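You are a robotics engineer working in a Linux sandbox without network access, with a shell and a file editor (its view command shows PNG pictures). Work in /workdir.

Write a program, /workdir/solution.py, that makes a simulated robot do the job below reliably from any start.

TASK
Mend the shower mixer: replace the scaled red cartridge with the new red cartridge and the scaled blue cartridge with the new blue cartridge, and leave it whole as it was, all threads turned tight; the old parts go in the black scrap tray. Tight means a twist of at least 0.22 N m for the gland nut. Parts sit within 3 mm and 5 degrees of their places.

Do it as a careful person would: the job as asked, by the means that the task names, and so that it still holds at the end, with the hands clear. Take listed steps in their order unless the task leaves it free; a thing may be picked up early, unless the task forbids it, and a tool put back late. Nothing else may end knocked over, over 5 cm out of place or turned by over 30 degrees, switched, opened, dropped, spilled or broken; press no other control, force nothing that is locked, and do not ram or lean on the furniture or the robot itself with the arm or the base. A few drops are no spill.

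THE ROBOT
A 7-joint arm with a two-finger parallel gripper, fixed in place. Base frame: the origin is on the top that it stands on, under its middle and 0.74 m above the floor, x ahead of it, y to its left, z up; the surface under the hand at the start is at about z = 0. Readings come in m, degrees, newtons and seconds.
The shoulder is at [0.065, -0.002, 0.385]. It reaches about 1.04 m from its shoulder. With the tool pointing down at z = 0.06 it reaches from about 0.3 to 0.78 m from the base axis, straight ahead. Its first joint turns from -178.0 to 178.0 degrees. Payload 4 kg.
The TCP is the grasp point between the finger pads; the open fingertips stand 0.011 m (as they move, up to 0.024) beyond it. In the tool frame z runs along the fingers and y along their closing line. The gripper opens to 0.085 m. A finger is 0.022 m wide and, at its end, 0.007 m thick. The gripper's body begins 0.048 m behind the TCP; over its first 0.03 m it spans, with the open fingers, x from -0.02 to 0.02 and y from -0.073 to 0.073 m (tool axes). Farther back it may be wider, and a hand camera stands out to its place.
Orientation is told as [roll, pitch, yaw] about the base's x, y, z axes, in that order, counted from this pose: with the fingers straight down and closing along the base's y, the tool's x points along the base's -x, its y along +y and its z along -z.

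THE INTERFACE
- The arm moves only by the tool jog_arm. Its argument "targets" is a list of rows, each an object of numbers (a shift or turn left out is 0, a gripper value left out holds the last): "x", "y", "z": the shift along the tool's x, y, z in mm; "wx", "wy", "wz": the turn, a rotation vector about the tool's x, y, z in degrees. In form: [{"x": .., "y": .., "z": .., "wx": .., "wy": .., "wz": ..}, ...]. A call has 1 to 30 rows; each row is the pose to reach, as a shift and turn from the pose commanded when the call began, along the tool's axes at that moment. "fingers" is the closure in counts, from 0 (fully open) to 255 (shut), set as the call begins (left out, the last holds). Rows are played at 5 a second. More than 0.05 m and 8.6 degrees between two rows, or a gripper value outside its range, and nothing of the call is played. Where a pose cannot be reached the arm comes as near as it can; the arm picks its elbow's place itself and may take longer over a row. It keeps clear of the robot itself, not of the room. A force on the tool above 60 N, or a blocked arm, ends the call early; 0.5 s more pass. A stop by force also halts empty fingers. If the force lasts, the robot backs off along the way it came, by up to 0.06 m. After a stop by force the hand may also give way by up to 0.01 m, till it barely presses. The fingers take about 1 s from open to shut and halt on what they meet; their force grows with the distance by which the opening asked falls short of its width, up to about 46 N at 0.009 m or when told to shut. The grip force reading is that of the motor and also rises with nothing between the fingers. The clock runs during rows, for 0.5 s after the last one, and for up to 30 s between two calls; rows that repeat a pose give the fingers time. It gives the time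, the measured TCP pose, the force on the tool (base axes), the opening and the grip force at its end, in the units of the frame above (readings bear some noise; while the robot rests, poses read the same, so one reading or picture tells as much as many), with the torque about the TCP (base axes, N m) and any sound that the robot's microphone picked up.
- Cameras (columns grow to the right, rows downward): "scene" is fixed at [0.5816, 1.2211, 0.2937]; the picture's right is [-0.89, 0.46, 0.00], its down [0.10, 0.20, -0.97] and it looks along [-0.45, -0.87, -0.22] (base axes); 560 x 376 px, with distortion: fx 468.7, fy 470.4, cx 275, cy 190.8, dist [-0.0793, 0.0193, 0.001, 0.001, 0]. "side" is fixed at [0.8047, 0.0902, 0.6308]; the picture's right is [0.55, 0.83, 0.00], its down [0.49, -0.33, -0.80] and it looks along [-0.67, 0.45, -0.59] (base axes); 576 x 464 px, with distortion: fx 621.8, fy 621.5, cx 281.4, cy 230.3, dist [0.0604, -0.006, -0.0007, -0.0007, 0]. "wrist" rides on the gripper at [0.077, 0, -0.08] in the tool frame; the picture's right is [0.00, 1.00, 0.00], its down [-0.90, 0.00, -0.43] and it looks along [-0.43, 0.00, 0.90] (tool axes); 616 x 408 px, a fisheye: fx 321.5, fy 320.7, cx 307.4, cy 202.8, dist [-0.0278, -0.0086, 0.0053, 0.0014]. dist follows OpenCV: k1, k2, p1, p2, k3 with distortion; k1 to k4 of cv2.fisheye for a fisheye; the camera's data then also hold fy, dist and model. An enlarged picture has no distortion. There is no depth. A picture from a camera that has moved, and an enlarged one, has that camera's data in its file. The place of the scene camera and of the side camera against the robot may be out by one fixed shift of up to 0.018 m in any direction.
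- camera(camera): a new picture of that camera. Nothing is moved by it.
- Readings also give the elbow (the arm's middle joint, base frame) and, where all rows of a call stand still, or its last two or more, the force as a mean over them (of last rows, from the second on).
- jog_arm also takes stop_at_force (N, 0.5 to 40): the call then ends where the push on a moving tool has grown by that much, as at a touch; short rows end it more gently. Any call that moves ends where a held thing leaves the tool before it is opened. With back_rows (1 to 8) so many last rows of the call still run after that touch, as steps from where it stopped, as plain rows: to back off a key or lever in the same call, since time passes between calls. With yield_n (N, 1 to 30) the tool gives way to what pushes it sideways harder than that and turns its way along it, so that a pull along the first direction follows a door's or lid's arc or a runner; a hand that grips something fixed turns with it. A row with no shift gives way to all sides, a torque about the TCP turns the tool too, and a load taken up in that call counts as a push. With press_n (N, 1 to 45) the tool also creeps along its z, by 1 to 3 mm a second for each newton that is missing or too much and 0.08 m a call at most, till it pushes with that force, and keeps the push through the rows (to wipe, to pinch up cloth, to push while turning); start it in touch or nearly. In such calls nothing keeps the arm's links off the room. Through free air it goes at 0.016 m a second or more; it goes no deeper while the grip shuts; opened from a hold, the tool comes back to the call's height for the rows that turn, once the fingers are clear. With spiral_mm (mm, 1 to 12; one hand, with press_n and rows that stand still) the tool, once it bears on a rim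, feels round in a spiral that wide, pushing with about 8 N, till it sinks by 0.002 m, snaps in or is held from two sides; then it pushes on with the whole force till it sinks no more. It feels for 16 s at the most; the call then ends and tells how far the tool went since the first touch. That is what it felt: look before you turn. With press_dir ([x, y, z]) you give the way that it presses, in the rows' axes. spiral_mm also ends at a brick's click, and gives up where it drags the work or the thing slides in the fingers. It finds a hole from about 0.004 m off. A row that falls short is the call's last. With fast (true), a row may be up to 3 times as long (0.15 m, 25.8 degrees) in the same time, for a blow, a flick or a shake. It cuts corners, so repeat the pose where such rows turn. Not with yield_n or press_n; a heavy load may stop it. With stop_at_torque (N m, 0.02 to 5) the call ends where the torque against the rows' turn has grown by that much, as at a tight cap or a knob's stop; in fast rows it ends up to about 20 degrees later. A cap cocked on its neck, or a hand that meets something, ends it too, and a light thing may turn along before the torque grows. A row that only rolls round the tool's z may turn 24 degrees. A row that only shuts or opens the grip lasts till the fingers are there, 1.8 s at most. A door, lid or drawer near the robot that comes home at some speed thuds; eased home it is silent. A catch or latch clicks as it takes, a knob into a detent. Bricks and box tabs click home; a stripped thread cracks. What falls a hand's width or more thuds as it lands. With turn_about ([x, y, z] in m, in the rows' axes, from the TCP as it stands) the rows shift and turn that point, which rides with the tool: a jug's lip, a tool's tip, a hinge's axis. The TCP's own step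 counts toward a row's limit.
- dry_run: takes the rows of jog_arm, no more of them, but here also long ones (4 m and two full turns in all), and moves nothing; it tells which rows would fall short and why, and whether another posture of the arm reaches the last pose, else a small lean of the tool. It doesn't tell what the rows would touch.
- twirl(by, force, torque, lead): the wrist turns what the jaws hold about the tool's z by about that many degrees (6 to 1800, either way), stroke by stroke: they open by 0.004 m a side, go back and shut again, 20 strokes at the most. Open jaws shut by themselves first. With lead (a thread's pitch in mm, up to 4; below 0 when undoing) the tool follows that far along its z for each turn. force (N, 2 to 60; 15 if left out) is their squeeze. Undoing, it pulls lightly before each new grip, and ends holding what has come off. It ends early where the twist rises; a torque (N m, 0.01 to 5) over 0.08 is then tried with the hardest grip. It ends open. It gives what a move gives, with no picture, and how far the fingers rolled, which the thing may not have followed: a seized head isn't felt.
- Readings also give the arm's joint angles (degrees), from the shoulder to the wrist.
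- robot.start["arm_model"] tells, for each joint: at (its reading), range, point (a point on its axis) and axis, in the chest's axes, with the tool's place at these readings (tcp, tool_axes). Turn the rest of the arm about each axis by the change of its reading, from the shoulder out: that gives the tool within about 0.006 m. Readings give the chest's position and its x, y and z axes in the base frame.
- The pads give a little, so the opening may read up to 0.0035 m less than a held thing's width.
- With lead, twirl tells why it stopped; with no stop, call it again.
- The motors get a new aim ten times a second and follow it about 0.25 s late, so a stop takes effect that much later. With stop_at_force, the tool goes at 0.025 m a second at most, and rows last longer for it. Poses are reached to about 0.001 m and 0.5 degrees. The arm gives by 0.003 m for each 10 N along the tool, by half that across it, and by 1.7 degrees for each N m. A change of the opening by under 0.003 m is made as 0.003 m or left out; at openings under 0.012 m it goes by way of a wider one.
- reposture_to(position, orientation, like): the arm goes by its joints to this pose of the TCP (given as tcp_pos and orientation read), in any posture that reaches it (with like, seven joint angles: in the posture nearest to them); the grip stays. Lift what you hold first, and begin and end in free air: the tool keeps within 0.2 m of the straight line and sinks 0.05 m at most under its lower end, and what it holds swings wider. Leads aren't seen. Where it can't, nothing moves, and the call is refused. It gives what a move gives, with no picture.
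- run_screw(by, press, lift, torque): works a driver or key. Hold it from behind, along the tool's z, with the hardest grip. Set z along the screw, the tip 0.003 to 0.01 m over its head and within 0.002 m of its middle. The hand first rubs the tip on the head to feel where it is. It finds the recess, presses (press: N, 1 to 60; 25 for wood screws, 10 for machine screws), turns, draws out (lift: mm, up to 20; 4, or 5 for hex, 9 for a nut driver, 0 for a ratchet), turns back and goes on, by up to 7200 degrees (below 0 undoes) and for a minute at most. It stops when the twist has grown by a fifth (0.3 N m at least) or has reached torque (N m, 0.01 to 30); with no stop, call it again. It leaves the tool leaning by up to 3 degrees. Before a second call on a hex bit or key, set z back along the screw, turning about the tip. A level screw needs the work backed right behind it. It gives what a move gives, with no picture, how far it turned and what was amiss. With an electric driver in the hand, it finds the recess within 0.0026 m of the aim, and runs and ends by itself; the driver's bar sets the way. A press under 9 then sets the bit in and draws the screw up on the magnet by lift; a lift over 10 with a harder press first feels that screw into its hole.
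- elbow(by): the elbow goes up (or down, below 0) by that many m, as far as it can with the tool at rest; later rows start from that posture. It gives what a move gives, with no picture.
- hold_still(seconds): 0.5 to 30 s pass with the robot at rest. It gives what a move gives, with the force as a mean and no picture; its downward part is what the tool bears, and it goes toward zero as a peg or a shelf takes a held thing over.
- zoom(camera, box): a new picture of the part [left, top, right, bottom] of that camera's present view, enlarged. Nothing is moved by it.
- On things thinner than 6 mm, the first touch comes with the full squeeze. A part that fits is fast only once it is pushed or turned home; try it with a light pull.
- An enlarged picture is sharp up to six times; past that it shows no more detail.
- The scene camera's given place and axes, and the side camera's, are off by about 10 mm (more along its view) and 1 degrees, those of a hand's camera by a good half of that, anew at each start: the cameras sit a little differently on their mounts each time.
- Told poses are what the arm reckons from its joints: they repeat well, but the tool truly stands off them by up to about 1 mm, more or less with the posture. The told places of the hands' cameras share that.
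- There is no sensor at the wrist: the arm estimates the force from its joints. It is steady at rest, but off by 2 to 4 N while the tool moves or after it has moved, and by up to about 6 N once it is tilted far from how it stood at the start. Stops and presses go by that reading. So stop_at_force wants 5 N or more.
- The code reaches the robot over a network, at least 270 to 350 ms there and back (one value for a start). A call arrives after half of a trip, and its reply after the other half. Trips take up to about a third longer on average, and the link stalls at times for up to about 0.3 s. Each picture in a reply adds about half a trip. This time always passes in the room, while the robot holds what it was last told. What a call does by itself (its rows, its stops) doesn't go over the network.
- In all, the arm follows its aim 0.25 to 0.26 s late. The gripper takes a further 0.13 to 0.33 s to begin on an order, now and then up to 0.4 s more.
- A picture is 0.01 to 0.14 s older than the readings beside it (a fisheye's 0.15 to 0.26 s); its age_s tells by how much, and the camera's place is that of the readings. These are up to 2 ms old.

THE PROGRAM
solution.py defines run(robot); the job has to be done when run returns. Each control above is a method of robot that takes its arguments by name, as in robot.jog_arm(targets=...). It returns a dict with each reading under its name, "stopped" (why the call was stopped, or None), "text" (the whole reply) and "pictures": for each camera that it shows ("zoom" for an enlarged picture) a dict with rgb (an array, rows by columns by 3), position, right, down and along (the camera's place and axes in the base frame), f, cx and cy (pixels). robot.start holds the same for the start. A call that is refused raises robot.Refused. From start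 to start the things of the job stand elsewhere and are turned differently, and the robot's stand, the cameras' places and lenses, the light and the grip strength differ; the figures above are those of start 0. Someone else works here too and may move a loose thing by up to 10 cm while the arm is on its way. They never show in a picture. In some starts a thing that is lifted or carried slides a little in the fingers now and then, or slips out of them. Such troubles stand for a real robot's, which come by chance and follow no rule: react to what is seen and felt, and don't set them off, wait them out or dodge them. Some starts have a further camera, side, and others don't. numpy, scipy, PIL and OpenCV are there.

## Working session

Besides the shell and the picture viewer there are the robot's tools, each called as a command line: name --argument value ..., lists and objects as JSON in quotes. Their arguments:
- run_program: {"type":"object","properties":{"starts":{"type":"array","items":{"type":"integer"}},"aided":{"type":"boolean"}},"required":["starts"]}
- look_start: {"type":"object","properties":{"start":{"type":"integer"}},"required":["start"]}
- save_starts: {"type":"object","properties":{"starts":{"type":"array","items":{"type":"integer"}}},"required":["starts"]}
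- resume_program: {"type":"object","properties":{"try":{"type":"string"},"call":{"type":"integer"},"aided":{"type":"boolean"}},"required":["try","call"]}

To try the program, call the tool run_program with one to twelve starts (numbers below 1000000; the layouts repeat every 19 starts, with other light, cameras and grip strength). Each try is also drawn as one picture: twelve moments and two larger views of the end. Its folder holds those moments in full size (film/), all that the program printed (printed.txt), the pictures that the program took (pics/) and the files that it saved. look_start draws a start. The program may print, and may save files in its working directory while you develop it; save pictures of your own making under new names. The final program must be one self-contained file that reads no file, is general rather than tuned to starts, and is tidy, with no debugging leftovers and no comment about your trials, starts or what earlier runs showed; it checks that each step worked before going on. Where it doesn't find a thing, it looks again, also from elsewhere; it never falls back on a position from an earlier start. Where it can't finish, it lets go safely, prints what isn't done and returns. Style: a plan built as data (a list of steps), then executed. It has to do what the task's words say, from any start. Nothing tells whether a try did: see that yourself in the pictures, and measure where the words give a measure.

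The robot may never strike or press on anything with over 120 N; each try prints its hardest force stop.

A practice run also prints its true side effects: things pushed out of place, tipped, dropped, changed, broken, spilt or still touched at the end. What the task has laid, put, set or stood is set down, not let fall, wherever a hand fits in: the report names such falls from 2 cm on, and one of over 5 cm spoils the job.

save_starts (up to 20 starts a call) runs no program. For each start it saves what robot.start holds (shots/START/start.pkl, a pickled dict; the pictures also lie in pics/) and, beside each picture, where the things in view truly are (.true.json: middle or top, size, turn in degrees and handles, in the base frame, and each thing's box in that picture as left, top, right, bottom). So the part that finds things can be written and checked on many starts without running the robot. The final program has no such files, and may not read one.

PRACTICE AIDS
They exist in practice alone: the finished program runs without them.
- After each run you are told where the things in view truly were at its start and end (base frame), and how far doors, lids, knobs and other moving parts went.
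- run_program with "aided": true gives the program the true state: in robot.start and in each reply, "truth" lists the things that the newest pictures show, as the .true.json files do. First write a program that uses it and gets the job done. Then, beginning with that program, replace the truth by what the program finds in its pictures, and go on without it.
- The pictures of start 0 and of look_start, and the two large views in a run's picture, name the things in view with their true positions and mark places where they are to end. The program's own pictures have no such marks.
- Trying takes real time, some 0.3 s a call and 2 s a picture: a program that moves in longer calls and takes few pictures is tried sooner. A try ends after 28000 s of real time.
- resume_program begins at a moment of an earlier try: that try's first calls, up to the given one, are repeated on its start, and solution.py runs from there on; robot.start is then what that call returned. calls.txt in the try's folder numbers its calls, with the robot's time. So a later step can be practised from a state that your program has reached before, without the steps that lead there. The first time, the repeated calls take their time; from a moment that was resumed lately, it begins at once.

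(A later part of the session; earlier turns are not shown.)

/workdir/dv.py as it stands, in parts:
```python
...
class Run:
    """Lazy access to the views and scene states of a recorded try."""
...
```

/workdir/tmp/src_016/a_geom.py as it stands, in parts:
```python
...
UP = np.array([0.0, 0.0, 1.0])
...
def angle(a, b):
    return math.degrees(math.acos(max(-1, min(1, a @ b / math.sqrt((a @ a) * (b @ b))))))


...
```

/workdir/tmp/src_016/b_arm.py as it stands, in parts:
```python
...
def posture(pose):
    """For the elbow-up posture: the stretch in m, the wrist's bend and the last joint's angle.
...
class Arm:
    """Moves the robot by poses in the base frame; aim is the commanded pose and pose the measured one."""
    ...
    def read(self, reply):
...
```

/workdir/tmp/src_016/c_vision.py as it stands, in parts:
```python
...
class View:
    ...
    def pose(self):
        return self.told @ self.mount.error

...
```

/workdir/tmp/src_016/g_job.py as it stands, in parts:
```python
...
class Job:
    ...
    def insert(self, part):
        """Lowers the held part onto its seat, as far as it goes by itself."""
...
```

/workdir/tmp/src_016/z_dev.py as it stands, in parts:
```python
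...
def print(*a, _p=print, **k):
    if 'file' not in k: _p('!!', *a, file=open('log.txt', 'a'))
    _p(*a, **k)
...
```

```bash
cd /workdir; for n in 300 304 305 316; do echo "--- $n"; f=runs/016_start$n/log.txt; l=$(grep -n "put down in this" $f | head -1 | cut -d: -f1); sed -n "$((l-13)),$((l+1))p" $f | cut -c1-190; done; cat dv.py
```

```text
--- 300
  look #132 t430.4 p[417.0, 473.0, 250.0] roll110 lean0
  look #135 t436.4 p[418.0, 472.0, 250.0] roll0 lean0
  look #138 t442.3 p[417.0, 473.0, 250.0] roll-110 lean0
    settle #138 cover plate: s0.25 w-0.18 n672 [287.4, 484.4, 70.9] y73.6 t0.1  err [-144.6, 16.4, 70.9] cpu0
    pin_down #138 cover plate: s0.89 w1.78 n668 [432.1, 467.9, 10.0] y-102.2 t180.0  err [0.1, -0.1, 0.0] cpu31
  EXAMINED cover plate s0.89 w1.78 n668 [432.1, 467.9, 10.0] y-102.2 t180.0 [{'centre': [0.432, 0.468, 0.005], 'yaw': 78.0, 'tilt': 0}]
  look #140 t476.5 p[425.0, 433.0, 170.0] roll22 lean30
    track #140 cover plate: s0.94 w0.62 n94 [431.8, 467.9, 9.8] y-102.6 t180.0 d[-0.4, -0.0, -0.2] r[0.0, 0.0, -0.4] err [-0.2, -0.1, -0.2] cpu0
  feel #142 [424.1, 433.7, 25.1] -> False p[423.9, 433.9, 24.6] roll22 lean29.9 F[-0.1, 0.5, 2.8] Tz0.0 gap0.0721
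  feel #144 [424.1, 433.7, 171.3] -> False p[424.4, 433.9, 171.4] roll22 lean29.9 F[-1.9, -0.9, -1.4] Tz-0.09 gap0.0559
  look #147 t505.1 p[461.0, 459.0, 205.0] roll111 lean60
    in_hand #147 cover plate: s0.84 w0.54 n123 [448.0, 471.8, 235.3] y135.1 t93.5 d[-2.6, 2.4, -4.6] r[-2.5, -2.5, -0.0] err [-0.6, 0.3, 0.0] cpu1
    bare True [451.0, 469.0, 95.0] y135.0 t90.0
!! remove cover plate: the cover plate can't be put down in this grip
  feel #149 [461.3, 458.7, 210.1] -> False p[461.3, 458.9, 210.4] roll111 lean59.9 F[1.1, -1.7, -3.0] Tz0.34 gap0.0559
--- 304
  look #27 t81.9 p[342.0, 420.0, 200.0] roll-110 lean0
  look #30 t87.7 p[342.0, 420.0, 200.0] roll-0 lean0
  look #33 t94.0 p[342.0, 420.0, 200.0] roll110 lean0
    settle #33 red handle: s0.15 w-0.25 n443 [221.5, 487.2, 106.6] y112.9 t0.1  err [-217.5, -5.9, 106.6] cpu0
    pin_down #33 red handle: s0.74 w1.31 n357 [438.8, 492.2, 36.1] y179.0 t180.0  err [-0.2, -0.8, 0.1] cpu12
  EXAMINED red handle s0.74 w1.31 n357 [438.8, 492.2, 36.1] y179.0 t180.0 [{'centre': [0.439, 0.493, 0.018], 'yaw': 101.0, 'tilt': 180}]
  look #35 t120.0 p[445.0, 487.0, 168.0] roll110 lean55
    track #35 red handle: s0.86 w0.56 n112 [439.0, 491.7, 36.5] y178.8 t180.0 d[0.2, -0.5, 0.4] r[0.0, 0.0, -0.3] err [-0.0, -1.3, 0.5] cpu0
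  feel #36 [445.1, 486.3, 26.2] -> False p[444.4, 486.3, 26.0] roll110 lean55.0 F[-0.4, -1.7, 1.5] Tz-0.08 gap0.0585
  feel #38 [445.1, 486.3, 170.5] -> False p[444.7, 486.9, 170.8] roll110 lean54.9 F[-1.3, 0.8, -1.8] Tz0.1 gap0.0415
  look #40 t152.7 p[369.0, 389.0, 174.0] roll52 lean35
    in_hand #40 red handle: s0.84 w0.33 n38 [365.1, 394.9, 165.9] y-59.8 t96.9 d[1.6, -3.2, -0.6] r[6.0, 3.5, -0.0] err [1.1, -2.5, -1.3] cpu0
    bare True [363.5, 398.1, 21.0] y-60.0 t90.0
!! remove red handle: the red handle can't be put down in this grip
  feel #42 [368.8, 389.0, 178.1] -> False p[368.9, 389.2, 177.8] roll52 lean35.0 F[0.2, 1.1, -1.1] Tz-0.07 gap0.0415
--- 305
  look #291 t903.1 p[326.0, 363.0, 171.0] roll131 lean40
    in_hand #291 blue gland nut: s0.96 w0.66 n170 [322.8, 364.8, 164.8] y165.1 t89.9 d[0.1, 0.0, -0.3] r[0.0, -0.0, -0.0] err [1.2, 0.6, 0.8] cpu0
    bare True [323.1, 364.7, 19.5] y165.0 t90.0
  feel #293 [326.3, 363.3, 15.5] -> True p[326.4, 363.3, 26.3] roll131 lean39.9 F[-0.8, -1.5, 0.8] Tz-0.15 gap0.0448
  look #297 t918.1 p[326.0, 363.0, 171.0] roll131 lean40
    track #297 blue gland nut: s0.97 w0.67 n207 [322.9, 364.2, 19.8] y165.1 t90.0 d[-0.2, -0.4, 0.3] r[-0.0, -0.0, 0.1] err [0.3, 0.0, -0.2] cpu0
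  look #299 t921.9 p[307.0, 369.0, 170.0] roll85 lean35
    track #299 blue gland nut: s0.91 w0.61 n175 [323.1, 364.4, 19.7] y164.9 t90.0 d[0.2, 0.2, -0.0] r[0.0, -0.0, -0.2] err [0.5, 0.3, -0.3] cpu0
  feel #300 [306.9, 368.7, 27.9] -> False p[307.1, 368.8, 27.9] roll85 lean35.1 F[1.2, 3.1, 2.9] Tz-0.19 gap0.0552
  feel #302 [306.9, 368.7, 172.7] -> False p[307.2, 368.7, 172.7] roll85 lean35.1 F[0.8, 3.8, -2.9] Tz-0.36 gap0.0448
  look #305 t946.2 p[445.0, 330.0, 169.0] roll-136 lean55
    in_hand #305 blue gland nut: s0.82 w0.52 n122 [447.9, 323.0, 153.5] y-75.0 t0.7 d[0.5, 0.5, 1.4] r[-0.6, -0.2, 0.0] err [0.9, 1.1, 1.5] cpu0
    bare True [447.5, 322.5, 0.0] y-75.0 t0.0
!! remove blue gland nut: the blue gland nut can't be put down in this grip
  feel #306 [445.4, 330.4, 168.2] -> False p[445.3, 330.3, 168.6] roll-136 lean55.1 F[1.5, 2.5, -2.1] Tz-0.16 gap0.0448
--- 316
  look #385 t1215.0 p[363.0, 430.0, 172.0] roll86 lean45
    in_hand #385 blue gland nut: s0.88 w0.58 n114 [362.0, 429.9, 165.6] y-15.1 t90.2 d[-0.2, -0.3, 1.5] r[0.0, 0.1, -0.0] err [-0.4, 0.0, 0.5] cpu0
    bare True [361.9, 430.3, 19.5] y-15.0 t90.0
  feel #387 [363.1, 430.3, 15.8] -> True p[362.8, 430.8, 26.2] roll86 lean45.3 F[0.1, -1.8, 0.8] Tz0.06 gap0.0449
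  look #391 t1230.4 p[363.0, 431.0, 170.0] roll85 lean45
    track #391 blue gland nut: s0.91 w0.61 n141 [361.6, 430.6, 19.8] y-14.5 t90.0 d[-0.3, 0.3, 0.3] r[-0.0, -0.0, 0.5] err [-0.8, -0.1, -0.2] cpu0
  look #393 t1234.5 p[380.0, 426.0, 168.0] roll133 lean55
    track #393 blue gland nut: s0.78 w0.48 n175 [361.4, 430.6, 19.7] y-15.1 t90.0 d[-0.2, -0.1, -0.1] r[0.0, 0.0, -0.6] err [-1.0, -0.3, -0.3] cpu0
  feel #394 [379.9, 425.6, 25.4] -> False p[379.6, 425.9, 25.5] roll132 lean55.0 F[2.2, -2.3, 2.1] Tz0.25 gap0.0552
  feel #396 [379.9, 425.6, 170.3] -> False p[379.8, 425.9, 170.3] roll132 lean55.0 F[1.4, -1.2, -0.8] Tz0.21 gap0.0449
  look #398 t1254.6 p[267.0, 464.0, 171.0] roll18 lean35
    in_hand #398 blue gland nut: s0.92 w0.62 n135 [267.0, 457.7, 153.0] y-90.1 t0.1 d[-0.2, -0.5, 1.0] r[-0.1, 0.1, 0.0] err [-1.0, -0.3, 1.0] cpu0
    bare True [267.5, 457.5, 0.0] y-90.0 t0.0
!! remove blue gland nut: the blue gland nut can't be put down in this grip
  feel #400 [267.4, 463.6, 171.0] -> False p[267.4, 463.8, 170.7] roll18 lean35.0 F[2.7, -2.8, -1.3] Tz-0.04 gap0.0449
from dev import *
import os
class Run:
    """Lazy access to the views and scene states of a recorded try."""
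    def __init__(s, name):
        s.dir = name if os.path.isdir(name) else glob.glob(f'runs/*{name}')[-1]
        s.R = rec.load(s.dir); s.L = {l['n']: l for l in looks(s.dir)}
    def scene(s, n):
        k = max(k for k in s.L if k <= n); sc = restore(copy.deepcopy(s.L[k]))
        sts = [st for _, _, st in states(s.dir) if st['n'] <= n]
        for m, v in sts[-1]['maps'].items():
            if m != 'table_colour': setattr(sc, m, v)
        return sc
    def view(s, n, mount):
        a = Arm.__new__(Arm); a.heard = ''
        for k in range(n, -1, -1):
            if 'tcp_pos' in s.R[k][2]: a.read(s.R[k][2]); break
        r = s.R[n][2]; rec.fill(r); p = r['pictures'].get('zoom') or r['pictures']['wrist']
        v = View(p, a.pose.copy(), a.gap, mount); v.truth = r.get('truth', []); v.file = p['file']
        return v
def crop(v, im, things, scale, pad=40):
    px = v.project(np.vstack([apply(t.pose, t.shape.corners) for t in things]))
    lo = np.maximum(px.min(0) - pad, 0).astype(int) * scale; hi = (px.max(0) + pad).astype(int) * scale
    return im[lo[1]:hi[1], lo[0]:hi[0]]
def panel(v, sc, thing, scale=4, pad=25):
    raw = cv2.resize(v.rgb[:, :, ::-1].astype(np.uint8), None, fx=scale, fy=scale, interpolation=cv2.INTER_CUBIC)
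    im = raw.copy(); o = Outline(v, sc.shape_of(thing), thing.pose, thing.pose, sc.in_front(thing))
    if len(o):
        m, s = o.match(2)
        for p, mm, ss in zip(o.pixels, m, s):
            q = (p + .5) * scale - .5
            cv2.circle(im, (int(q[0]*16), int(q[1]*16)), 24, (0,255,0) if ss>.5 and abs(mm)<1 else (0,255,255) if ss>.5 else (0,0,255), -1, cv2.LINE_AA, 4)
    return np.vstack([crop(v, x, [thing], scale, pad) for x in (raw, im)])
def row(ims, path='tmp/m.png'):
    h = max(i.shape[0] for i in ims)
    out = np.hstack([np.pad(i, ((0, h - i.shape[0]), (0, 6), (0, 0))) for i in ims])
    if path: cv2.imwrite(path, out)
    return out
```

```bash
cd /workdir; for n in 302 309 316; do echo "--- $n"; f=runs/016_start$n/log.txt; awk '/EXAMINED cover plate/{on=1} /^== remove red gland/{on=0} on' $f | grep -v -E 'settle|pin_down' | cut -c1-170 | head -34; done
```

```text
--- 302
  EXAMINED cover plate s0.87 w1.74 n668 [451.4, 489.3, 9.7] y59.8 t180.0 [{'centre': [0.451, 0.49, 0.005], 'yaw': 60.0, 'tilt': 0}]
  look #63 t200.7 p[451.0, 488.0, 169.0] roll9 lean5
    track #63 cover plate: s0.97 w0.67 n188 [451.7, 489.1, 9.9] y59.8 t180.0 d[0.3, -0.1, 0.1] r[0.0, -0.0, -0.0] err [0.7, -0.9, -0.1] cpu0
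  feel #65 [451.3, 488.4, 22.8] -> False p[451.7, 488.3, 23.3] roll9 lean4.8 F[-0.2, -0.6, 0.1] Tz0.08 gap0.0725
  feel #67 [451.3, 488.4, 169.4] -> False p[451.9, 488.3, 170.2] roll9 lean5.0 F[0.1, -1.1, -0.4] Tz-0.06 gap0.0559
  look #70 t226.7 p[508.0, 547.0, 169.0] roll41 lean5
    in_hand #70 cover plate: s0.66 w0.36 n172 [508.0, 547.5, 156.4] y89.8 t179.7 d[0.2, -0.3, 0.5] r[0.2, -0.0, -0.2] err [0.0, -0.5, 0.4] cpu0
    bare True [507.5, 547.5, 10.0] y90.0 t180.0
  feel #72 [507.3, 547.2, 12.9] -> True p[507.8, 547.0, 23.7] roll41 lean5.0 F[-0.8, -2.5, 0.9] Tz0.1 gap0.0559
  look #76 t243.5 p[507.0, 547.0, 170.0] roll41 lean5
    track #76 cover plate: s0.92 w0.62 n188 [507.8, 547.6, 10.2] y90.2 t180.0 d[0.3, 0.1, 0.2] r[0.0, 0.0, 0.2] err [-0.2, -0.4, 0.2] cpu0
  look #78 t250.5 p[508.0, 541.0, 170.0] roll-127 lean40
    track #78 cover plate: s0.97 w0.67 n107 [507.7, 548.1, 10.2] y90.2 t180.0 d[-0.0, 0.5, -0.0] r[-0.0, 0.0, -0.1] err [-0.3, 0.1, 0.2] cpu0
  feel #81 [507.7, 542.4, 25.5] -> False p[509.2, 542.8, 28.9] roll-129 lean35.1 F[-1.0, -1.7, 6.2] Tz-0.21 gap0.0725
!! remove cover plate: something is in the way of the cover plate
  feel #83 [507.7, 542.4, 171.0] -> False p[508.2, 542.6, 171.0] roll-129 lean34.9 F[-1.1, 0.5, -1.4] Tz-0.23 gap0.072
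  look #85 t275.3 p[508.0, 523.0, 172.0] roll-127 lean35
    track #85 cover plate: s0.26 w-0.04 n139 [496.1, 544.3, 10.0] y88.6 t180.0 d[-11.6, -3.9, -0.2] r[0.0, -0.0, -1.6] err [-57.9, -72.7, 0.0] cpu0
  look #87 t278.7 p[475.0, 508.0, 244.0] roll-110 lean12
  look #90 t284.3 p[475.0, 508.0, 245.0] roll0 lean12
  look #93 t290.4 p[475.0, 508.0, 244.0] roll110 lean12
  EXAMINED cover plate s0.90 w1.79 n909 [554.3, 617.0, -0.5] y88.5 t0.0 [{'centre': [0.554, 0.617, 0.005], 'yaw': 89.0, 'tilt': 0}]
  look #95 t323.6 p[554.0, 617.0, 171.0] roll42 lean20
    track #95 cover plate: s0.91 w0.61 n252 [553.8, 616.9, 0.4] y88.7 t0.0 d[-0.5, -0.1, 0.9] r[-0.0, 0.0, 0.1] err [-0.2, -0.1, 0.4] cpu0
  feel #97 [553.8, 616.9, 25.3] -> False p[554.1, 616.7, 24.8] roll42 lean20.1 F[-0.6, -0.6, 0.0] Tz0.01 gap0.072
  feel #99 [553.8, 616.9, 171.1] -> False p[553.4, 617.0, 170.6] roll42 lean20.1 F[0.1, -2.2, -2.0] Tz-0.11 gap0.0559
  look #101 t344.1 p[492.0, 532.0, 170.0] roll45 lean20
    in_hand #101 cover plate: s0.85 w0.55 n172 [492.2, 531.8, 145.7] y89.9 t0.0 d[0.2, -0.4, -0.1] r[0.0, -0.0, 0.0] err [0.2, -1.2, 0.7] cpu0
    bare True [492.5, 532.5, 0.0] y90.0 t0.0
  feel #103 [492.3, 532.7, 14.6] -> True p[492.8, 533.1, 25.2] roll45 lean20.2 F[-1.8, -1.6, -0.1] Tz-0.11 gap0.0559
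  look #107 t358.9 p[492.0, 533.0, 171.0] roll45 lean20
    track #107 cover plate: s0.95 w0.65 n252 [493.0, 533.4, 0.5] y90.0 t0.0 d[0.5, 0.9, 0.5] r[-0.0, 0.0, -0.0] err [0.0, -0.6, 0.5] cpu0
--- 309
  EXAMINED cover plate s0.82 w1.57 n720 [245.1, 424.9, 9.2] y91.9 t180.0 [{'centre': [0.245, 0.425, 0.005], 'yaw': 92.0, 'tilt': 180}]
  look #108 t372.6 p[245.0, 425.0, 169.0] roll24 lean5
    track #108 cover plate: s0.94 w0.64 n188 [245.2, 425.0, 10.2] y91.8 t180.0 d[0.2, 0.1, 1.0] r[0.0, -0.0, -0.0] err [0.2, -0.0, 0.2] cpu0
  feel #110 [245.2, 425.8, 23.1] -> False p[245.5, 425.5, 23.2] roll24 lean5.1 F[2.1, -1.5, 1.1] Tz-0.07 gap0.0721
  feel #112 [245.2, 425.8, 169.4] -> False p[245.1, 425.8, 169.7] roll24 lean5.1 F[1.1, -1.2, -1.5] Tz-0.06 gap0.056
  look #114 t398.8 p[252.0, 398.0, 169.0] roll68 lean5
    in_hand #114 cover plate: s0.84 w0.54 n155 [252.7, 397.6, 156.2] y134.8 t179.8 d[0.4, 0.2, -0.1] r[0.1, 0.1, -0.1] err [0.7, 0.6, 0.2] cpu0
    bare True [252.5, 397.5, 10.0] y135.0 t180.0
  feel #116 [251.7, 397.7, 13.2] -> True p[252.0, 397.6, 23.5] roll67 lean5.3 F[1.2, -1.4, 0.2] Tz0.03 gap0.056
  look #120 t416.3 p[252.0, 398.0, 169.0] roll67 lean5
    track #120 cover plate: s0.90 w0.60 n188 [252.6, 397.4, 10.2] y134.8 t180.0 d[0.1, -0.1, 0.2] r[0.0, 0.0, -0.2] err [0.6, 0.4, 0.2] cpu0
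  look #122 t424.9 p[257.0, 393.0, 170.0] roll-82 lean40
    track #122 cover plate: s0.83 w0.53 n104 [253.3, 396.7, 10.1] y134.7 t180.0 d[0.8, -0.7, -0.1] r[-0.0, -0.0, -0.0] err [1.3, -0.3, 0.1] cpu0
  feel #124 [257.9, 392.1, 25.2] -> False p[258.2, 392.3, 25.2] roll-82 lean39.9 F[0.1, -1.3, -0.9] Tz-0.19 gap0.0721
  feel #126 [257.9, 392.1, 170.6] -> False p[257.3, 391.9, 170.6] roll-82 lean39.9 F[0.2, -2.5, -3.1] Tz-0.17 gap0.056
  look #128 t452.5 p[233.0, 432.0, 247.0] roll-111 lean50
    in_hand #128 cover plate: s0.80 w0.50 n182 [247.6, 428.6, 240.2] y-14.9 t90.1 d[-0.1, -0.0, -0.2] r[0.0, 0.1, -0.0] err [0.4, 0.3, 1.2] cpu1
    bare True [247.7, 428.8, 95.0] y-15.0 t90.0
  feel #130 [233.2, 432.7, 91.7] -> False p[234.0, 440.3, 103.8] roll-112 lean49.2 F[2.2, -2.2, -1.6] Tz0.09 gap0.056
  look #134 t468.2 p[235.0, 435.0, 246.0] roll-112 lean49
    track #134 cover plate: s0.79 w0.49 n206 [248.3, 439.8, 95.0] y-15.7 t90.0 d[0.6, 11.0, -0.0] r[0.0, -0.0, -0.7] err [0.1, 0.4, -0.0] cpu0
  look #137 t477.8 p[267.0, 435.0, 235.0] roll122 lean45
    track #137 cover plate: s0.59 w0.29 n270 [248.1, 439.7, 94.8] y-15.2 t90.1 d[-0.1, -0.1, -0.2] r[-0.0, 0.1, 0.5] err [-0.0, 0.4, -0.3] cpu0
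  feel #138 [266.5, 434.7, 101.8] -> False p[266.8, 434.5, 101.6] roll123 lean44.8 F[-0.9, -2.8, -1.1] Tz-0.31 gap0.0721
  feel #140 [266.5, 434.7, 246.9] -> False p[266.7, 434.7, 247.1] roll123 lean44.8 F[0.3, -2.1, -2.7] Tz-0.29 gap0.056
  look #142 t498.4 p[208.0, 344.0, 170.0] roll15 lean45
    in_hand #142 cover plate: s0.53 w0.23 n238 [208.0, 338.4, 150.8] y-89.9 t0.2 d[0.3, 1.0, 0.5] r[0.1, -0.1, 0.0] err [0.0, 0.4, 0.8] cpu1
    bare True [207.5, 337.5, 0.0] y-90.0 t0.0
  feel #144 [207.2, 343.4, 8.9] -> True p[207.6, 343.3, 21.9] roll15 lean45.4 F[0.9, -1.4, -1.4] Tz0.04 gap0.056
  look #148 t512.6 p[207.0, 343.0, 170.0] roll15 lean45
    track #148 cover plate: s0.94 w0.64 n130 [207.5, 336.3, -0.2] y-90.0 t0.0 d[0.0, -1.2, -0.2] r[-0.0, -0.0, -0.0] err [0.5, 0.3, -0.2] cpu0
--- 316
  EXAMINED cover plate s0.90 w1.78 n616 [233.0, 532.3, 14.7] y91.1 t168.6 [{'centre': [0.233, 0.533, 0.01], 'yaw': 91.0, 'tilt': 170}]
  look #99 t323.5 p[236.0, 531.0, 175.0] roll26 lean12
    track #99 cover plate: s0.92 w0.62 n240 [233.0, 532.8, 15.2] y91.0 t168.6 d[-0.0, 0.5, 0.5] r[0.0, -0.0, -0.1] err [-1.0, -0.2, 0.3] cpu0
  feel #100 [236.1, 532.0, 30.7] -> False p[236.5, 532.4, 30.6] roll26 lean12.3 F[0.1, -2.4, 2.9] Tz0.09 gap0.072
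  feel #102 [236.1, 532.0, 175.8] -> False p[236.7, 532.2, 175.7] roll26 lean12.3 F[-0.3, -1.4, -3.2] Tz0.06 gap0.0559
  look #104 t346.0 p[283.0, 622.0, 171.0] roll51 lean5
    in_hand #104 cover plate: s0.79 w0.49 n142 [282.4, 621.7, 154.5] y120.0 t179.9 d[-0.5, -0.4, -0.5] r[0.2, 0.2, 0.1] err [-0.7, -1.3, 0.5] cpu0
    bare True [282.5, 622.5, 10.0] y120.0 t180.0
  feel #106 [283.1, 622.6, 16.3] -> True p[283.0, 624.0, 26.6] roll51 lean4.9 F[0.7, -3.3, 0.8] Tz0.17 gap0.0559
  look #110 t362.3 p[283.0, 623.0, 169.0] roll51 lean5
    track #110 cover plate: s0.92 w0.62 n188 [282.4, 623.6, 10.3] y120.0 t180.0 d[-0.1, 1.1, 0.3] r[0.0, 0.0, -0.0]  cpu0
  look #113 t371.8 p[286.0, 618.0, 170.0] roll68 lean45
    track #113 cover plate: s0.93 w0.63 n173 [282.5, 623.1, 10.4] y120.1 t180.0 d[0.1, -0.4, 0.1] r[-0.0, -0.0, 0.1]  cpu0
  feel #115 [286.1, 617.0, 25.1] -> False p[285.5, 617.2, 24.8] roll68 lean45.2 F[2.0, -2.5, 2.0] Tz0.28 gap0.072
  feel #117 [286.1, 617.0, 170.0] -> False p[285.4, 616.9, 170.3] roll68 lean45.2 F[2.0, -1.0, -1.4] Tz0.25 gap0.0559
  look #119 t397.8 p[266.0, 587.0, 247.0] roll61 lean45
    in_hand #119 cover plate: s0.90 w0.60 n113 [278.7, 579.6, 239.7] y-30.0 t89.9 d[0.8, -0.5, -0.4] r[-0.1, -0.1, 0.0] err [0.0, 0.1, 0.7] cpu0
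    bare True [278.2, 580.0, 95.0] y-30.0 t90.0
  feel #121 [265.0, 587.7, 92.1] -> True p[265.5, 588.4, 102.4] roll61 lean45.2 F[0.1, -1.4, 2.3] Tz0.07 gap0.0559
  look #125 t413.1 p[266.0, 587.0, 235.0] roll61 lean45
    track #125 cover plate: s0.84 w0.54 n130 [278.4, 580.7, 95.1] y-30.6 t90.0 d[0.2, 0.7, 0.1] r[-0.0, -0.0, -0.6] err [-0.3, 0.2, 0.1] cpu0
  look #127 t417.4 p[297.0, 570.0, 232.0] roll106 lean60
    track #127 cover plate: s0.70 w0.40 n270 [278.2, 580.4, 95.1] y-30.0 t90.0 d[-0.2, -0.3, -0.1] r[-0.0, 0.1, 0.6] err [-0.4, -0.1, 0.1] cpu0
  feel #128 [296.1, 570.1, 100.0] -> False p[296.1, 570.6, 100.3] roll107 lean59.8 F[1.0, -0.3, 2.1] Tz0.4 gap0.072
  feel #130 [296.1, 570.1, 245.3] -> False p[295.5, 570.4, 245.3] roll107 lean59.8 F[3.9, -2.2, -3.7] Tz0.2 gap0.0559
  look #132 t440.4 p[284.0, 602.0, 171.0] roll-135 lean30
    in_hand #132 cover plate: s0.73 w0.43 n216 [281.4, 607.2, 152.0] y105.1 t0.3 d[-0.8, -0.3, 1.2] r[-0.1, 0.1, 0.0] err [-0.6, -0.8, -0.0] cpu1
    bare True [282.5, 607.5, 0.0] y105.0 t0.0
  feel #134 [284.7, 602.7, 9.1] -> True p[284.9, 603.4, 22.8] roll-134 lean30.3 F[0.2, -1.6, 1.3] Tz0.23 gap0.0559
  look #138 t455.0 p[285.0, 603.0, 171.0] roll-135 lean30
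    track #138 cover plate: s0.90 w0.60 n146 [282.8, 607.4, 0.3] y105.2 t0.0 d[0.3, -0.1, 0.3] r[-0.0, -0.0, 0.2] err [-1.2, -0.6, 0.3] cpu0
```

```bash
cd /workdir; f=runs/016_start303/log.txt; awk '/EXAMINED blue handle/{on=1} on' $f | grep -v -E 'settle|pin_down' | cut -c1-170 | head -30; echo; f=runs/016_start316/log.txt; awk '/EXAMINED new red/{on=1} on' $f | grep -v -E 'settle|pin_down' | cut -c1-170 | head -22; for n in 300 305; do f=runs/016_start$n/log.txt; grep -B4 'load slipped' $f | cut -c1-170; done
```

```text
  EXAMINED blue handle s0.72 w1.28 n428 [319.8, 434.2, 21.4] y170.3 t90.0 [{'centre': [0.302, 0.437, 0.021], 'yaw': 80.0, 'tilt': 90}]
  look #67 t215.1 p[298.0, 438.0, 170.0] roll88 lean35
    track #67 blue handle: s0.76 w0.46 n200 [320.0, 433.9, 21.4] y169.9 t90.0 d[0.2, -0.3, 0.0] r[0.0, 0.0, -0.5] err [0.3, 0.0, 0.4] cpu0
  feel #68 [298.6, 437.7, 29.6] -> True p[298.9, 437.5, 102.2] roll88 lean34.6 F[1.4, 0.3, -0.7] Tz-0.29 gap0.058
!! remove blue handle: something is in the way of the blue handle
  feel #70 [298.6, 437.7, 171.0] -> False p[298.2, 438.0, 171.3] roll88 lean34.7 F[0.7, 0.1, -0.7] Tz-0.3 gap0.058
  look #72 t233.8 p[296.0, 440.0, 174.0] roll-94 lean51
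    track #72 blue handle: s0.75 w0.45 n126 [319.6, 434.6, 21.1] y170.1 t90.0 d[-0.4, 0.7, -0.3] r[-0.0, -0.0, 0.2] err [-0.1, 0.7, 0.1] cpu0
  feel #73 [296.6, 440.3, 30.6] -> True p[300.1, 447.8, 117.5] roll-95 lean50.2 F[0.4, -0.2, 0.3] Tz-0.31 gap0.058
!! remove blue handle: something is in the way of the blue handle
  feel #75 [300.1, 447.8, 173.0] -> False p[299.7, 447.4, 172.9] roll-95 lean50.1 F[0.7, 0.2, -1.5] Tz-0.35 gap0.058
  look #77 t251.5 p[298.0, 438.0, 170.0] roll88 lean35
    track #77 blue handle: s0.75 w0.45 n200 [319.8, 433.9, 21.4] y170.0 t90.0 d[0.2, -0.6, 0.3] r[0.0, 0.0, -0.1] err [0.0, 0.1, 0.4] cpu0
  feel #79 [299.4, 443.5, 37.5] -> True p[299.7, 444.1, 82.4] roll95 lean39.6 F[1.2, 0.4, -0.4] Tz-0.45 gap0.058
!! remove blue handle: something is in the way of the blue handle
  feel #81 [299.4, 443.5, 179.0] -> False p[299.1, 443.4, 179.8] roll95 lean39.7 F[1.3, 1.2, -0.8] Tz-0.45 gap0.058
  look #83 t271.0 p[298.0, 438.0, 171.0] roll88 lean35
    track #83 blue handle: s0.77 w0.47 n200 [319.6, 433.6, 21.4] y169.7 t90.0 d[-0.2, -0.3, 0.0] r[0.0, -0.0, -0.3] err [-0.2, -0.2, 0.4] cpu0
  feel #84 [298.2, 437.5, 29.6] -> True p[298.2, 437.2, 86.3] roll88 lean34.3 F[0.4, 0.5, -0.1] Tz-0.33 gap0.058
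!! remove blue handle: something is in the way of the blue handle
  feel #86 [298.2, 437.5, 171.0] -> False p[297.9, 437.8, 171.3] roll87 lean35.1 F[0.2, -0.1, -1.6] Tz-0.32 gap0.0584
  look #88 t289.5 p[297.0, 439.0, 174.0] roll-95 lean51
    track #88 blue handle: s0.85 w0.55 n126 [319.7, 435.0, 21.1] y170.4 t90.0 d[0.2, 1.4, -0.3] r[-0.0, -0.0, 0.7] err [-0.0, 1.0, 0.1] cpu0
  feel #89 [296.7, 440.6, 30.6] -> True p[298.3, 447.2, 114.8] roll-95 lean50.2 F[0.3, 0.2, -0.7] Tz-0.47 gap0.058
!! remove blue handle: something is in the way of the blue handle
  feel #91 [298.3, 447.2, 173.2] -> False p[298.2, 446.9, 173.4] roll-95 lean50.2 F[0.4, 0.7, -1.6] Tz-0.46 gap0.0584
  look #93 t306.4 p[299.0, 439.0, 171.0] roll88 lean35
    track #93 blue handle: s0.77 w0.47 n200 [319.7, 433.7, 21.4] y169.9 t90.0 d[0.0, -1.3, 0.4] r[0.0, 0.0, -0.5] err [0.0, -0.1, 0.4] cpu0
  look #95 t312.5 p[288.0, 450.0, 179.0] roll-85 lean60
    track #95 blue handle: s0.59 w0.29 n168 [319.5, 434.8, 21.2] y170.7 t90.0 d[-0.3, 1.1, -0.3] r[-0.0, -0.0, 0.7] err [-0.3, 0.7, 0.2] cpu0

  EXAMINED new red cartridge s0.77 w1.40 n439 [112.2, 348.7, 16.9] y-163.4 t99.5 [{'centre': [0.08, 0.34, 0.012], 'yaw': 105.0, 'tilt': 100}]
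  look #204 t655.2 p[48.0, 330.0, 175.0] roll65 lean50
    track #204 new red cartridge: s0.81 w0.46 n82 [112.5, 349.4, 17.1] y-163.7 t99.5 d[0.3, 0.8, 0.2] r[-0.0, 0.0, -0.3] err [-0.6, -0.3, -0.7] cpu0
  feel #205 [48.5, 330.6, 26.9] -> True p[49.8, 330.9, 42.5] roll64 lean49.4 F[0.8, -1.1, -0.5] Tz0.02 gap0.0281
!! fit new red cartridge: something is in the way of the new red cartridge
  feel #207 [48.5, 330.6, 174.3] -> False p[48.8, 329.7, 174.2] roll64 lean49.4 F[1.4, -1.2, -0.8] Tz-0.08 gap0.0281
  look #210 t676.8 p[49.0, 330.0, 174.0] roll65 lean50
    track #210 new red cartridge: s0.81 w0.46 n82 [112.9, 349.6, 17.1] y-163.1 t99.5 d[0.3, 0.2, 0.0] r[0.0, -0.0, 0.6] err [-0.2, -0.4, -0.7] cpu0
  feel #211 [49.0, 330.2, 26.9] -> True p[49.5, 330.9, 36.8] roll65 lean49.3 F[0.4, -0.4, 0.2] Tz-0.09 gap0.0283
!! fit new red cartridge: something is in the way of the new red cartridge
  feel #213 [49.0, 330.2, 174.3] -> False p[48.7, 330.4, 175.0] roll65 lean49.4 F[0.5, -0.8, -1.5] Tz0.0 gap0.0283
  look #215 t698.8 p[59.0, 334.0, 171.0] roll-58 lean20
    track #215 new red cartridge: s0.75 w0.45 n146 [112.6, 349.0, 17.2] y-163.5 t99.5 d[-0.3, -0.7, 0.1] r[0.0, -0.0, -0.4] err [-0.5, -0.8, -0.6] cpu0
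  feel #216 [59.2, 333.2, 29.0] -> False p[59.0, 333.3, 29.1] roll-58 lean20.5 F[2.6, -0.8, 1.8] Tz0.18 gap0.0283
  feel #218 [59.2, 333.2, 174.2] -> False p[59.5, 333.3, 174.7] roll-58 lean20.5 F[2.9, -1.5, -1.9] Tz-0.01 gap0.012
  look #221 t723.5 p[363.0, 437.0, 174.0] roll98 lean21
    in_hand #221 new red cartridge: s0.77 w0.42 n80 [309.2, 451.0, 162.8] y-15.0 t99.8 d[0.4, -0.5, 0.5] r[0.1, 0.3, 0.0] err [0.5, -0.9, -0.2] cpu0
    bare True [309.2, 451.4, 17.3] y-15.0 t99.5
  feel #223 [362.6, 437.5, 19.0] -> True p[362.8, 437.6, 28.8] roll98 lean20.5 F[0.6, -1.4, 1.2] Tz0.11 gap0.012
  look #227 t739.5 p[363.0, 438.0, 171.0] roll98 lean21
    track #227 new red cartridge: s0.80 w0.50 n138 [307.1, 450.6, 17.3] y-14.0 t99.5 d[-2.1, -0.8, -0.0] r[0.0, 0.0, 1.0] err [-1.4, -0.7, 0.5] cpu0
  look #230 t747.6 p[362.0, 437.0, 167.0] roll132 lean59
  EXAMINED blue handle s0.78 w1.44 n656 [496.7, 367.3, 0.1] y-0.0 t0.0 [{'centre': [0.497, 0.367, 0.018], 'yaw': 45.0, 'tilt': 0}]
  look #64 t214.3 p[496.0, 367.0, 169.0] roll-55 lean0
    track #64 blue handle: s0.77 w0.47 n218 [496.5, 367.2, 0.3] y0.0 t0.0 d[-0.2, -0.1, 0.2] r[0.0, -0.0, 0.0] err [-0.5, 0.2, 0.3] cpu0
  feel #65 [496.5, 367.2, 27.3] -> False p[496.9, 367.3, 27.5] roll-55 lean0.3 F[-0.2, -1.1, 3.3] Tz0.09 gap0.0583
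!! remove blue handle: the load slipped
--
  look #92 t303.1 p[290.0, 482.0, 168.0] roll9 lean0
    track #92 mixer: s0.76 w0.46 n575 [289.2, 483.3, -0.0] y73.8 t0.1 d[-0.6, 0.7, -0.1] r[0.0, 0.1, -0.2] err [-0.7, 0.4, -0.0] cpu0
    settle #92 cover plate: s0.83 w0.53 n221 [289.3, 483.4, 71.0] y73.8 t0.1 d[0.0, -0.0, 0.0] r[-0.0, 0.0, 0.0] err [-0.7, 0.4, 0.0] cpu0
  feel #93 [289.4, 483.4, 93.0] -> False p[289.5, 483.1, 92.7] roll9 lean0.0 F[-1.5, 0.1, 1.8] Tz0.02 gap0.0721
!! remove cover plate: the load slipped
--
  look #106 t351.4 p[289.0, 484.0, 168.0] roll9 lean0
    track #106 mixer: s0.76 w0.46 n577 [289.0, 483.0, 0.1] y73.7 t0.1 d[-0.3, -0.3, 0.2] r[-0.0, -0.0, -0.1] err [-1.0, 0.0, 0.1] cpu0
    settle #106 cover plate: s0.84 w0.54 n222 [289.0, 483.3, 71.0] y74.1 t0.1 d[-0.1, -0.0, 0.1] r[-0.0, 0.0, -0.0] err [-0.0, -0.7, 0.0] cpu0
  feel #107 [289.0, 483.3, 93.0] -> False p[289.0, 482.7, 93.1] roll9 lean0.1 F[0.1, 0.3, 1.6] Tz0.22 gap0.0724
!! remove cover plate: the load slipped
  EXAMINED blue gland nut s0.79 w1.47 n557 [225.3, 439.0, 19.4] y27.2 t90.0 [{'centre': [0.553, 0.419, 0.06], 'yaw': -138.0, 'tilt': 0}, {'centre': [0.235, 0.444, 0.02], 
  look #250 t753.5 p[247.0, 437.0, 188.0] roll-4 lean56
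    track #250 blue gland nut: s0.97 w0.67 n153 [225.7, 439.1, 19.7] y26.6 t90.0 d[0.4, 0.1, 0.2] r[0.0, -0.0, -0.5] err [0.5, 0.0, -0.3] cpu0
  feel #252 [247.4, 437.3, 39.3] -> False p[247.4, 436.8, 39.3] roll-5 lean56.3 F[-0.9, 0.5, 3.2] Tz0.09 gap0.0552
!! remove blue gland nut: the load slipped
```

```bash
cd /workdir; cat > tmp/j1.py <<'E'
import sys; sys.path.insert(0,'.')
from dv import *
def show(run,ns):
    r=Run(run); print(run)
    for n in ns:
        name,kw,q,t=r.R[n]
        if 'tcp_pos' not in q: continue
        a=Arm.__new__(Arm); a.heard=''; a.read(q); st,b,ro=posture(a.pose)
        print('  ',n,name[:5],np.round(a.joints).astype(int),f'est bend {b:.0f} roll {ro:.0f} stretch {st:.3f} lean {angle(a.pose[:3,2],-UP):.0f}',q['force'],(q['stopped'] or '')[:60], [l[:110] for l in q['text'].split('\n') if 'short' in l or 'limit' in l][:1])
show('016_start303',range(66,78)); show('016_start302',range(77,84)); show('016_start309',range(127,134)); show('016_start316',range(203,212))
E
python3 tmp/j1.py
```

```text
016_start303
   66 jog_a [ 94  46  18 102  35  40  61] est bend 48 roll 49 stretch 0.474 lean 35 [1.4, 0.4, -0.8]  []
   68 jog_a [ 94  54  19 101  36  34  55] est bend 43 roll 40 stretch 0.475 lean 35 [1.4, 0.3, -0.7] stopped in row 16: the force on the tool changed by as much  []
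   69 hold_ [ 94  54  19 101  36  34  55] est bend 43 roll 40 stretch 0.475 lean 35 [1.3, 0.4, -0.8]  []
   70 jog_a [ 93  45  17 101  36  42  60] est bend 49 roll 49 stretch 0.476 lean 35 [0.7, 0.1, -0.7]  []
   71 jog_a [ 109   58   35   93   26   51 -110] est bend 66 roll -132 stretch 0.516 lean 51 [0.3, 0.0, -0.6]  []
   73 jog_a [ 108   65   34   91   24   46 -114] est bend 63 roll -138 stretch 0.523 lean 50 [0.4, -0.2, 0.3] stopped in row 16: the arm was blocked (hand on something ou []
   74 hold_ [ 108   65   34   91   24   46 -114] est bend 63 roll -138 stretch 0.523 lean 50 [0.2, -0.3, 0.0]  []
   75 jog_a [ 109   59   35   92   25   50 -111] est bend 66 roll -133 stretch 0.519 lean 50 [0.7, 0.2, -1.5]  []
   76 jog_a [ 60  51 -36 100  71  69  36] est bend 48 roll 49 stretch 0.475 lean 35 [-0.7, 0.6, -0.3]  []
016_start302
   77 jog_a [ 34  55  -5  81 -57  32 -80] est bend 35 roll -77 stretch 0.565 lean 40 [0.2, -0.7, -1.2]  []
   79 jog_a [ 40  54   2  77 -51  37 -90] est bend 36 roll -91 stretch 0.580 lean 35 [0.0, -1.6, -1.2]  []
   80 jog_a [ 35  69  -7  75 -58  25 -75] est bend 29 roll -71 stretch 0.588 lean 35 [-1.8, -1.3, 3.3]  []
   81 jog_a [ 35  69  -7  75 -58  25 -75] est bend 29 roll -70 stretch 0.587 lean 35 [-1.0, -1.7, 6.2]  []
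   82 hold_ [ 35  69  -7  75 -58  24 -75] est bend 29 roll -70 stretch 0.587 lean 35 [-0.4, -1.7, 6.3]  []
   83 jog_a [ 40  54   2  77 -51  37 -90] est bend 36 roll -92 stretch 0.581 lean 35 [-1.1, 0.5, -1.4]  []
016_start309
   127 jog_a [ 109   45   20   96   37   64 -131] est bend 72 roll -141 stretch 0.500 lean 50 [1.9, -3.2, -2.4]  []
   129 jog_a [ 109   62   20   95   37   51 -141] est bend 62 roll -154 stretch 0.504 lean 50 [1.8, -3.2, -2.9]  []
   130 jog_a [ 108   62   20   95   38   50 -143] est bend 61 roll -155 stretch 0.505 lean 49 [2.2, -2.2, -1.6]  []
   131 jog_a [ 108   62   20   95   37   51 -143] est bend 61 roll -155 stretch 0.506 lean 49 [2.8, -2.9, -0.7] stopped in row 1: the arm was blocked (hand on something out []
   132 jog_a [ 109   45   21   96   37   62 -132] est bend 71 roll -142 stretch 0.499 lean 49 [2.3, -2.2, 0.2]  []
   133 jog_a [ 109   45   21   96   37   62 -132] est bend 71 roll -142 stretch 0.499 lean 49 [1.8, -2.6, -0.2]  []
016_start316
   203 jog_a [110  50 -32 124  68  75   0] est bend 55 roll 12 stretch 0.354 lean 50 [0.9, -1.7, -0.3]  []
   205 jog_a [108  73 -32 119  83  78 -16] est bend 47 roll -7 stretch 0.382 lean 49 [0.8, -1.1, -0.5] stopped in row 29: the force on the tool changed by as much  []
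   206 hold_ [108  74 -32 118  83  78 -16] est bend 47 roll -7 stretch 0.382 lean 50 [1.2, -0.6, -0.1]  []
   207 jog_a [104  54 -40 124  70  82  -3] est bend 55 roll 12 stretch 0.355 lean 49 [1.4, -1.2, -0.8]  []
   208 jog_a [104  54 -40 123  70  82  -2] est bend 55 roll 12 stretch 0.355 lean 50 [0.6, -0.9, -0.5]  []
   209 elbow [107  52 -34 124  69  78  -1] est bend 55 roll 12 stretch 0.355 lean 50 [0.9, -0.8, -1.3]  []
   211 jog_a [107  75 -32 119  84  79 -16] est bend 47 roll -8 stretch 0.382 lean 49 [0.4, -0.4, 0.2] stopped in row 30: the force on the tool changed by as much  []
```

```bash
cd /workdir; python3 - <<'E'
import sys; sys.path.insert(0,'.')
from dv import *
r=Run('016_start303')
for n in (68,73): print(r.R[n][2]['stopped']); print(r.R[n][2]['elbow'])
r=Run('016_start309'); print(r.R[130][2]['text'][:600]); print(r.R[131][2]['stopped'])
E
ls runs/016_start303/film; python3 -c "
import cv2,numpy as np,glob
a=[cv2.imread(f) for f in ['runs/016_start303/pics/000_scene.png']+sorted(glob.glob('runs/016_start303/film/*'))[7:9]]
h=376; cv2.imwrite('tmp/m.png',np.hstack([cv2.resize(x,(x.shape[1]*h//x.shape[0],h)) for x in a]))"
```

```text
stopped in row 16: the force on the tool changed by as much as was asked; the commanded pose now lies on the row's line, as far along as the tool got
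[0.0401, 0.3411, 0.6309]
stopped in row 16: the arm was blocked (hand on something outside); the commanded pose is now the measured one
[-0.0549, 0.3649, 0.5589]
t: 464.0
tcp_pos: [0.234, 0.4403, 0.1038]
orientation: [-2.4, 49.2, 163.0]
force: [2.2, -2.2, -1.6]
torque: [0.13, 0.35, 0.09]
finger_gap: 0.056
grasp_force: 51.2
joint angles: [108.4, 62.0, 19.9, 94.8, 37.5, 50.5, -142.6]
elbow: [-0.0518, 0.3551, 0.58]
joints allow a turn about the tool's z of: [0.0, -340.0]
the wrist leant on something, up to 55 N
chest position: [0.0, -0.0006, 0.3848]
chest axes: [[1.0, 0.0, -0.0001], [0.0, 1.0, 0.0011], [0.0001, -0.0011, 1.0]]
hardest press of base, trunk or arm so far: 55 N
stopped in row 1: the arm was blocked (hand on something outside); the commanded pose is now the measured one
00_0s.png
01_27s.png
02_68s.png
03_81s.png
04_100s.png
05_143s.png
06_174s.png
07_215s.png
08_256s.png
09_290s.png
10_344s.png
11_398s.png
```

View /workdir/tmp/m.png

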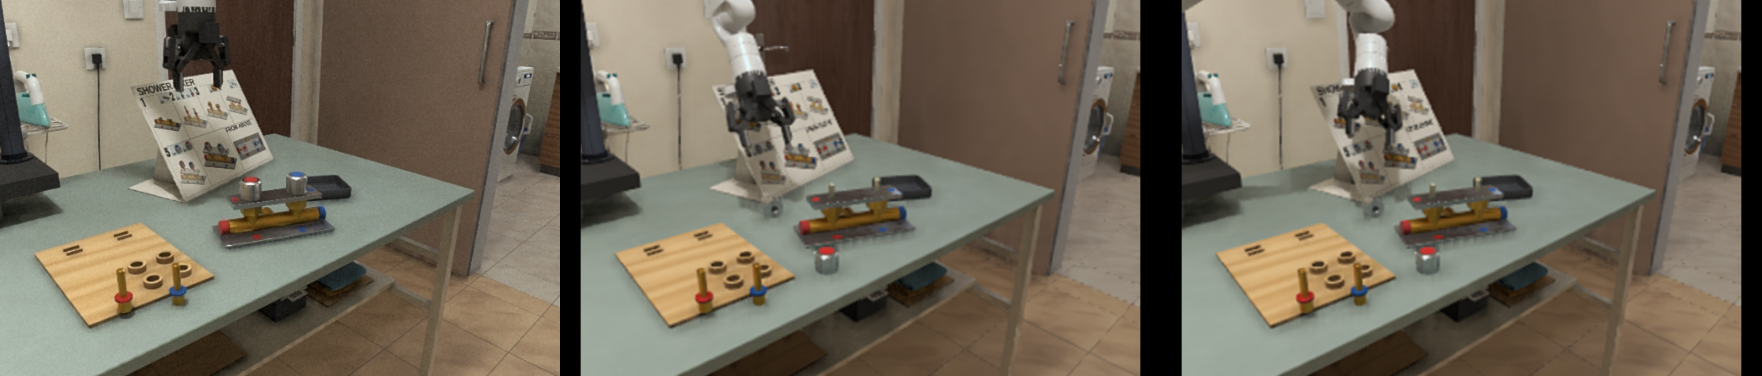

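```bash
cd /workdir; grep -h -A12 'DROP red gland' runs/016_start314/log.txt | cut -c1-160 | head -14; for n in 301 312 314; do echo $n; awk '/DROP/{d++} /EXAMINED/ && (d>1 || FILENAME !~ /314/)' runs/016_start$n/log.txt | grep -v NONE | awk '{for(i=1;i<=NF;i++) if($i ~ /^s0/) print $i,$(i+1)}' | sort | tail -6 | tr '\n' ';'; echo; grep -c EXAMINED runs/016_start$n/log.txt; done; cat tmp/v1.py; cat tmp/d2.py
```

```text
  DROP red gland nut [310.1, 388.8, 145.0] y104.9 t0.1 in mixer frame [-50.0, 0.0, 145.0]
!! remove red gland nut: dropped on purpose
  feel #99 [400.4, 363.1, 170.0] -> False p[400.8, 363.0, 170.4] roll-98 lean0.1 F[0.4, -0.1, 0.7] Tz-0.05 gap0.0
  look #102 t314.6 p[401.0, 364.0, 200.0] roll-110 lean0
  look #104 t318.2 p[401.0, 363.0, 200.0] roll0 lean0
  look #107 t324.7 p[401.0, 363.0, 200.0] roll110 lean0
    settle #107 red gland nut: s0.24 w-0.15 n432 [309.7, 390.1, 49.0] y84.9 t0.1  err [-6.3, 3.1, -39.0] cpu1
    pin_down #107 red gland nut: s0.71 w0.41 n207 [742.6, 232.4, 26.4] y159.7 t151.8  err [421.7, -152.8, -82.3] cpu16
  look #109 t344.3 p[703.0, 219.0, 196.0] roll110 lean12
  look #112 t350.1 p[704.0, 219.0, 196.0] roll-0 lean12
  look #115 t356.8 p[703.0, 219.0, 196.0] roll-110 lean12
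    settle #115 red gland nut: s0.00 w0.00 n0 [312.5, 389.2, 48.9] y74.3 t0.1  err [-3.5, 2.2, -39.1] cpu0
    pin_down #115 red gland nut: s0.56 w0.51 n382 [992.7, 80.7, 25.9] y104.4 t121.6  err [674.3, -297.2, -78.9] cpu10
301
s0.52 w0.67;s0.52 w0.68;s0.52 w0.70;s0.53 w0.68;s0.53 w0.69;s0.98 w0.35;
158
312
s0.58 w0.84;s0.58 w0.85;s0.58 w0.85;s0.58 w0.86;s0.59 w0.87;s0.60 w0.89;
111
314
s0.43 w0.26;s0.43 w0.27;s0.43 w0.52;s0.44 w0.42;s0.44 w0.53;s0.45 w0.53;
73
import sys; sys.path.insert(0,'.')
from dv import *
name=sys.argv[1]; r=Run(name); ims=[]
for n in map(int,sys.argv[2:]):
    v=r.view(n,Mount()); ims.append(cv2.imread(v.file))
ims=[cv2.resize(i,(616,408)) if i.shape[:2]!=(408,616) else i for i in ims]
while len(ims)%2: ims.append(ims[0]*0)
cv2.imwrite('tmp/m.png',np.vstack([np.hstack(ims[i:i+2]) for i in range(0,len(ims),2)]))
import sys; sys.path.insert(0,'.')
from dv import *
def case(name,part,ns):
    r=Run(name); sc=r.scene(ns[-1]); p=sc.named(part); sc.forget(p)
    vs=[r.view(n,sc.mount) for n in ns]; t0=time.time()
    f=sc.pin_down(p,vs); p.pose=f.pose; t1=time.time()
    mid=apply(f.pose,(0,0,p.shape.corners[:,2].max()/2)); key=part.replace(' handle',' topped').replace('red gland','gland').replace('blue gland','gland')
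    T=[t for v in vs for t in v.truth if key in t['name']]; t=min(T,key=lambda t:np.linalg.norm(mid-t['centre'])) if T else None
    print(name,part,ns,f's{f.score:.2f} w{f.weight:.2f} n{f.count}',fmt(f.pose),'err',t and np.round((mid-t['centre'])*1000,1),t and t['tilt'],f'cpu{t1-t0:.0f}',flush=True)
    return r,sc,p,vs
if __name__=='__main__':
    for a in [('015_start197','cover plate',(269,272,275)),('015_start197','cover plate',(277,280,283)),('015_start206','new red cartridge',(112,114,117)),('015_start206','new red cartridge',(120,123,126)),('015_start206','new red cartridge',(145,148,151)),
          ('015_start198','blue gland nut',(233,236,239)),('015_start198','blue gland nut',(241,244,247)),('015_start198','red handle',(335,337,340)),('015_start204','cover plate',(272,275,278)),('015_start192','red gland nut',(128,130,133))]: case(*a)
```

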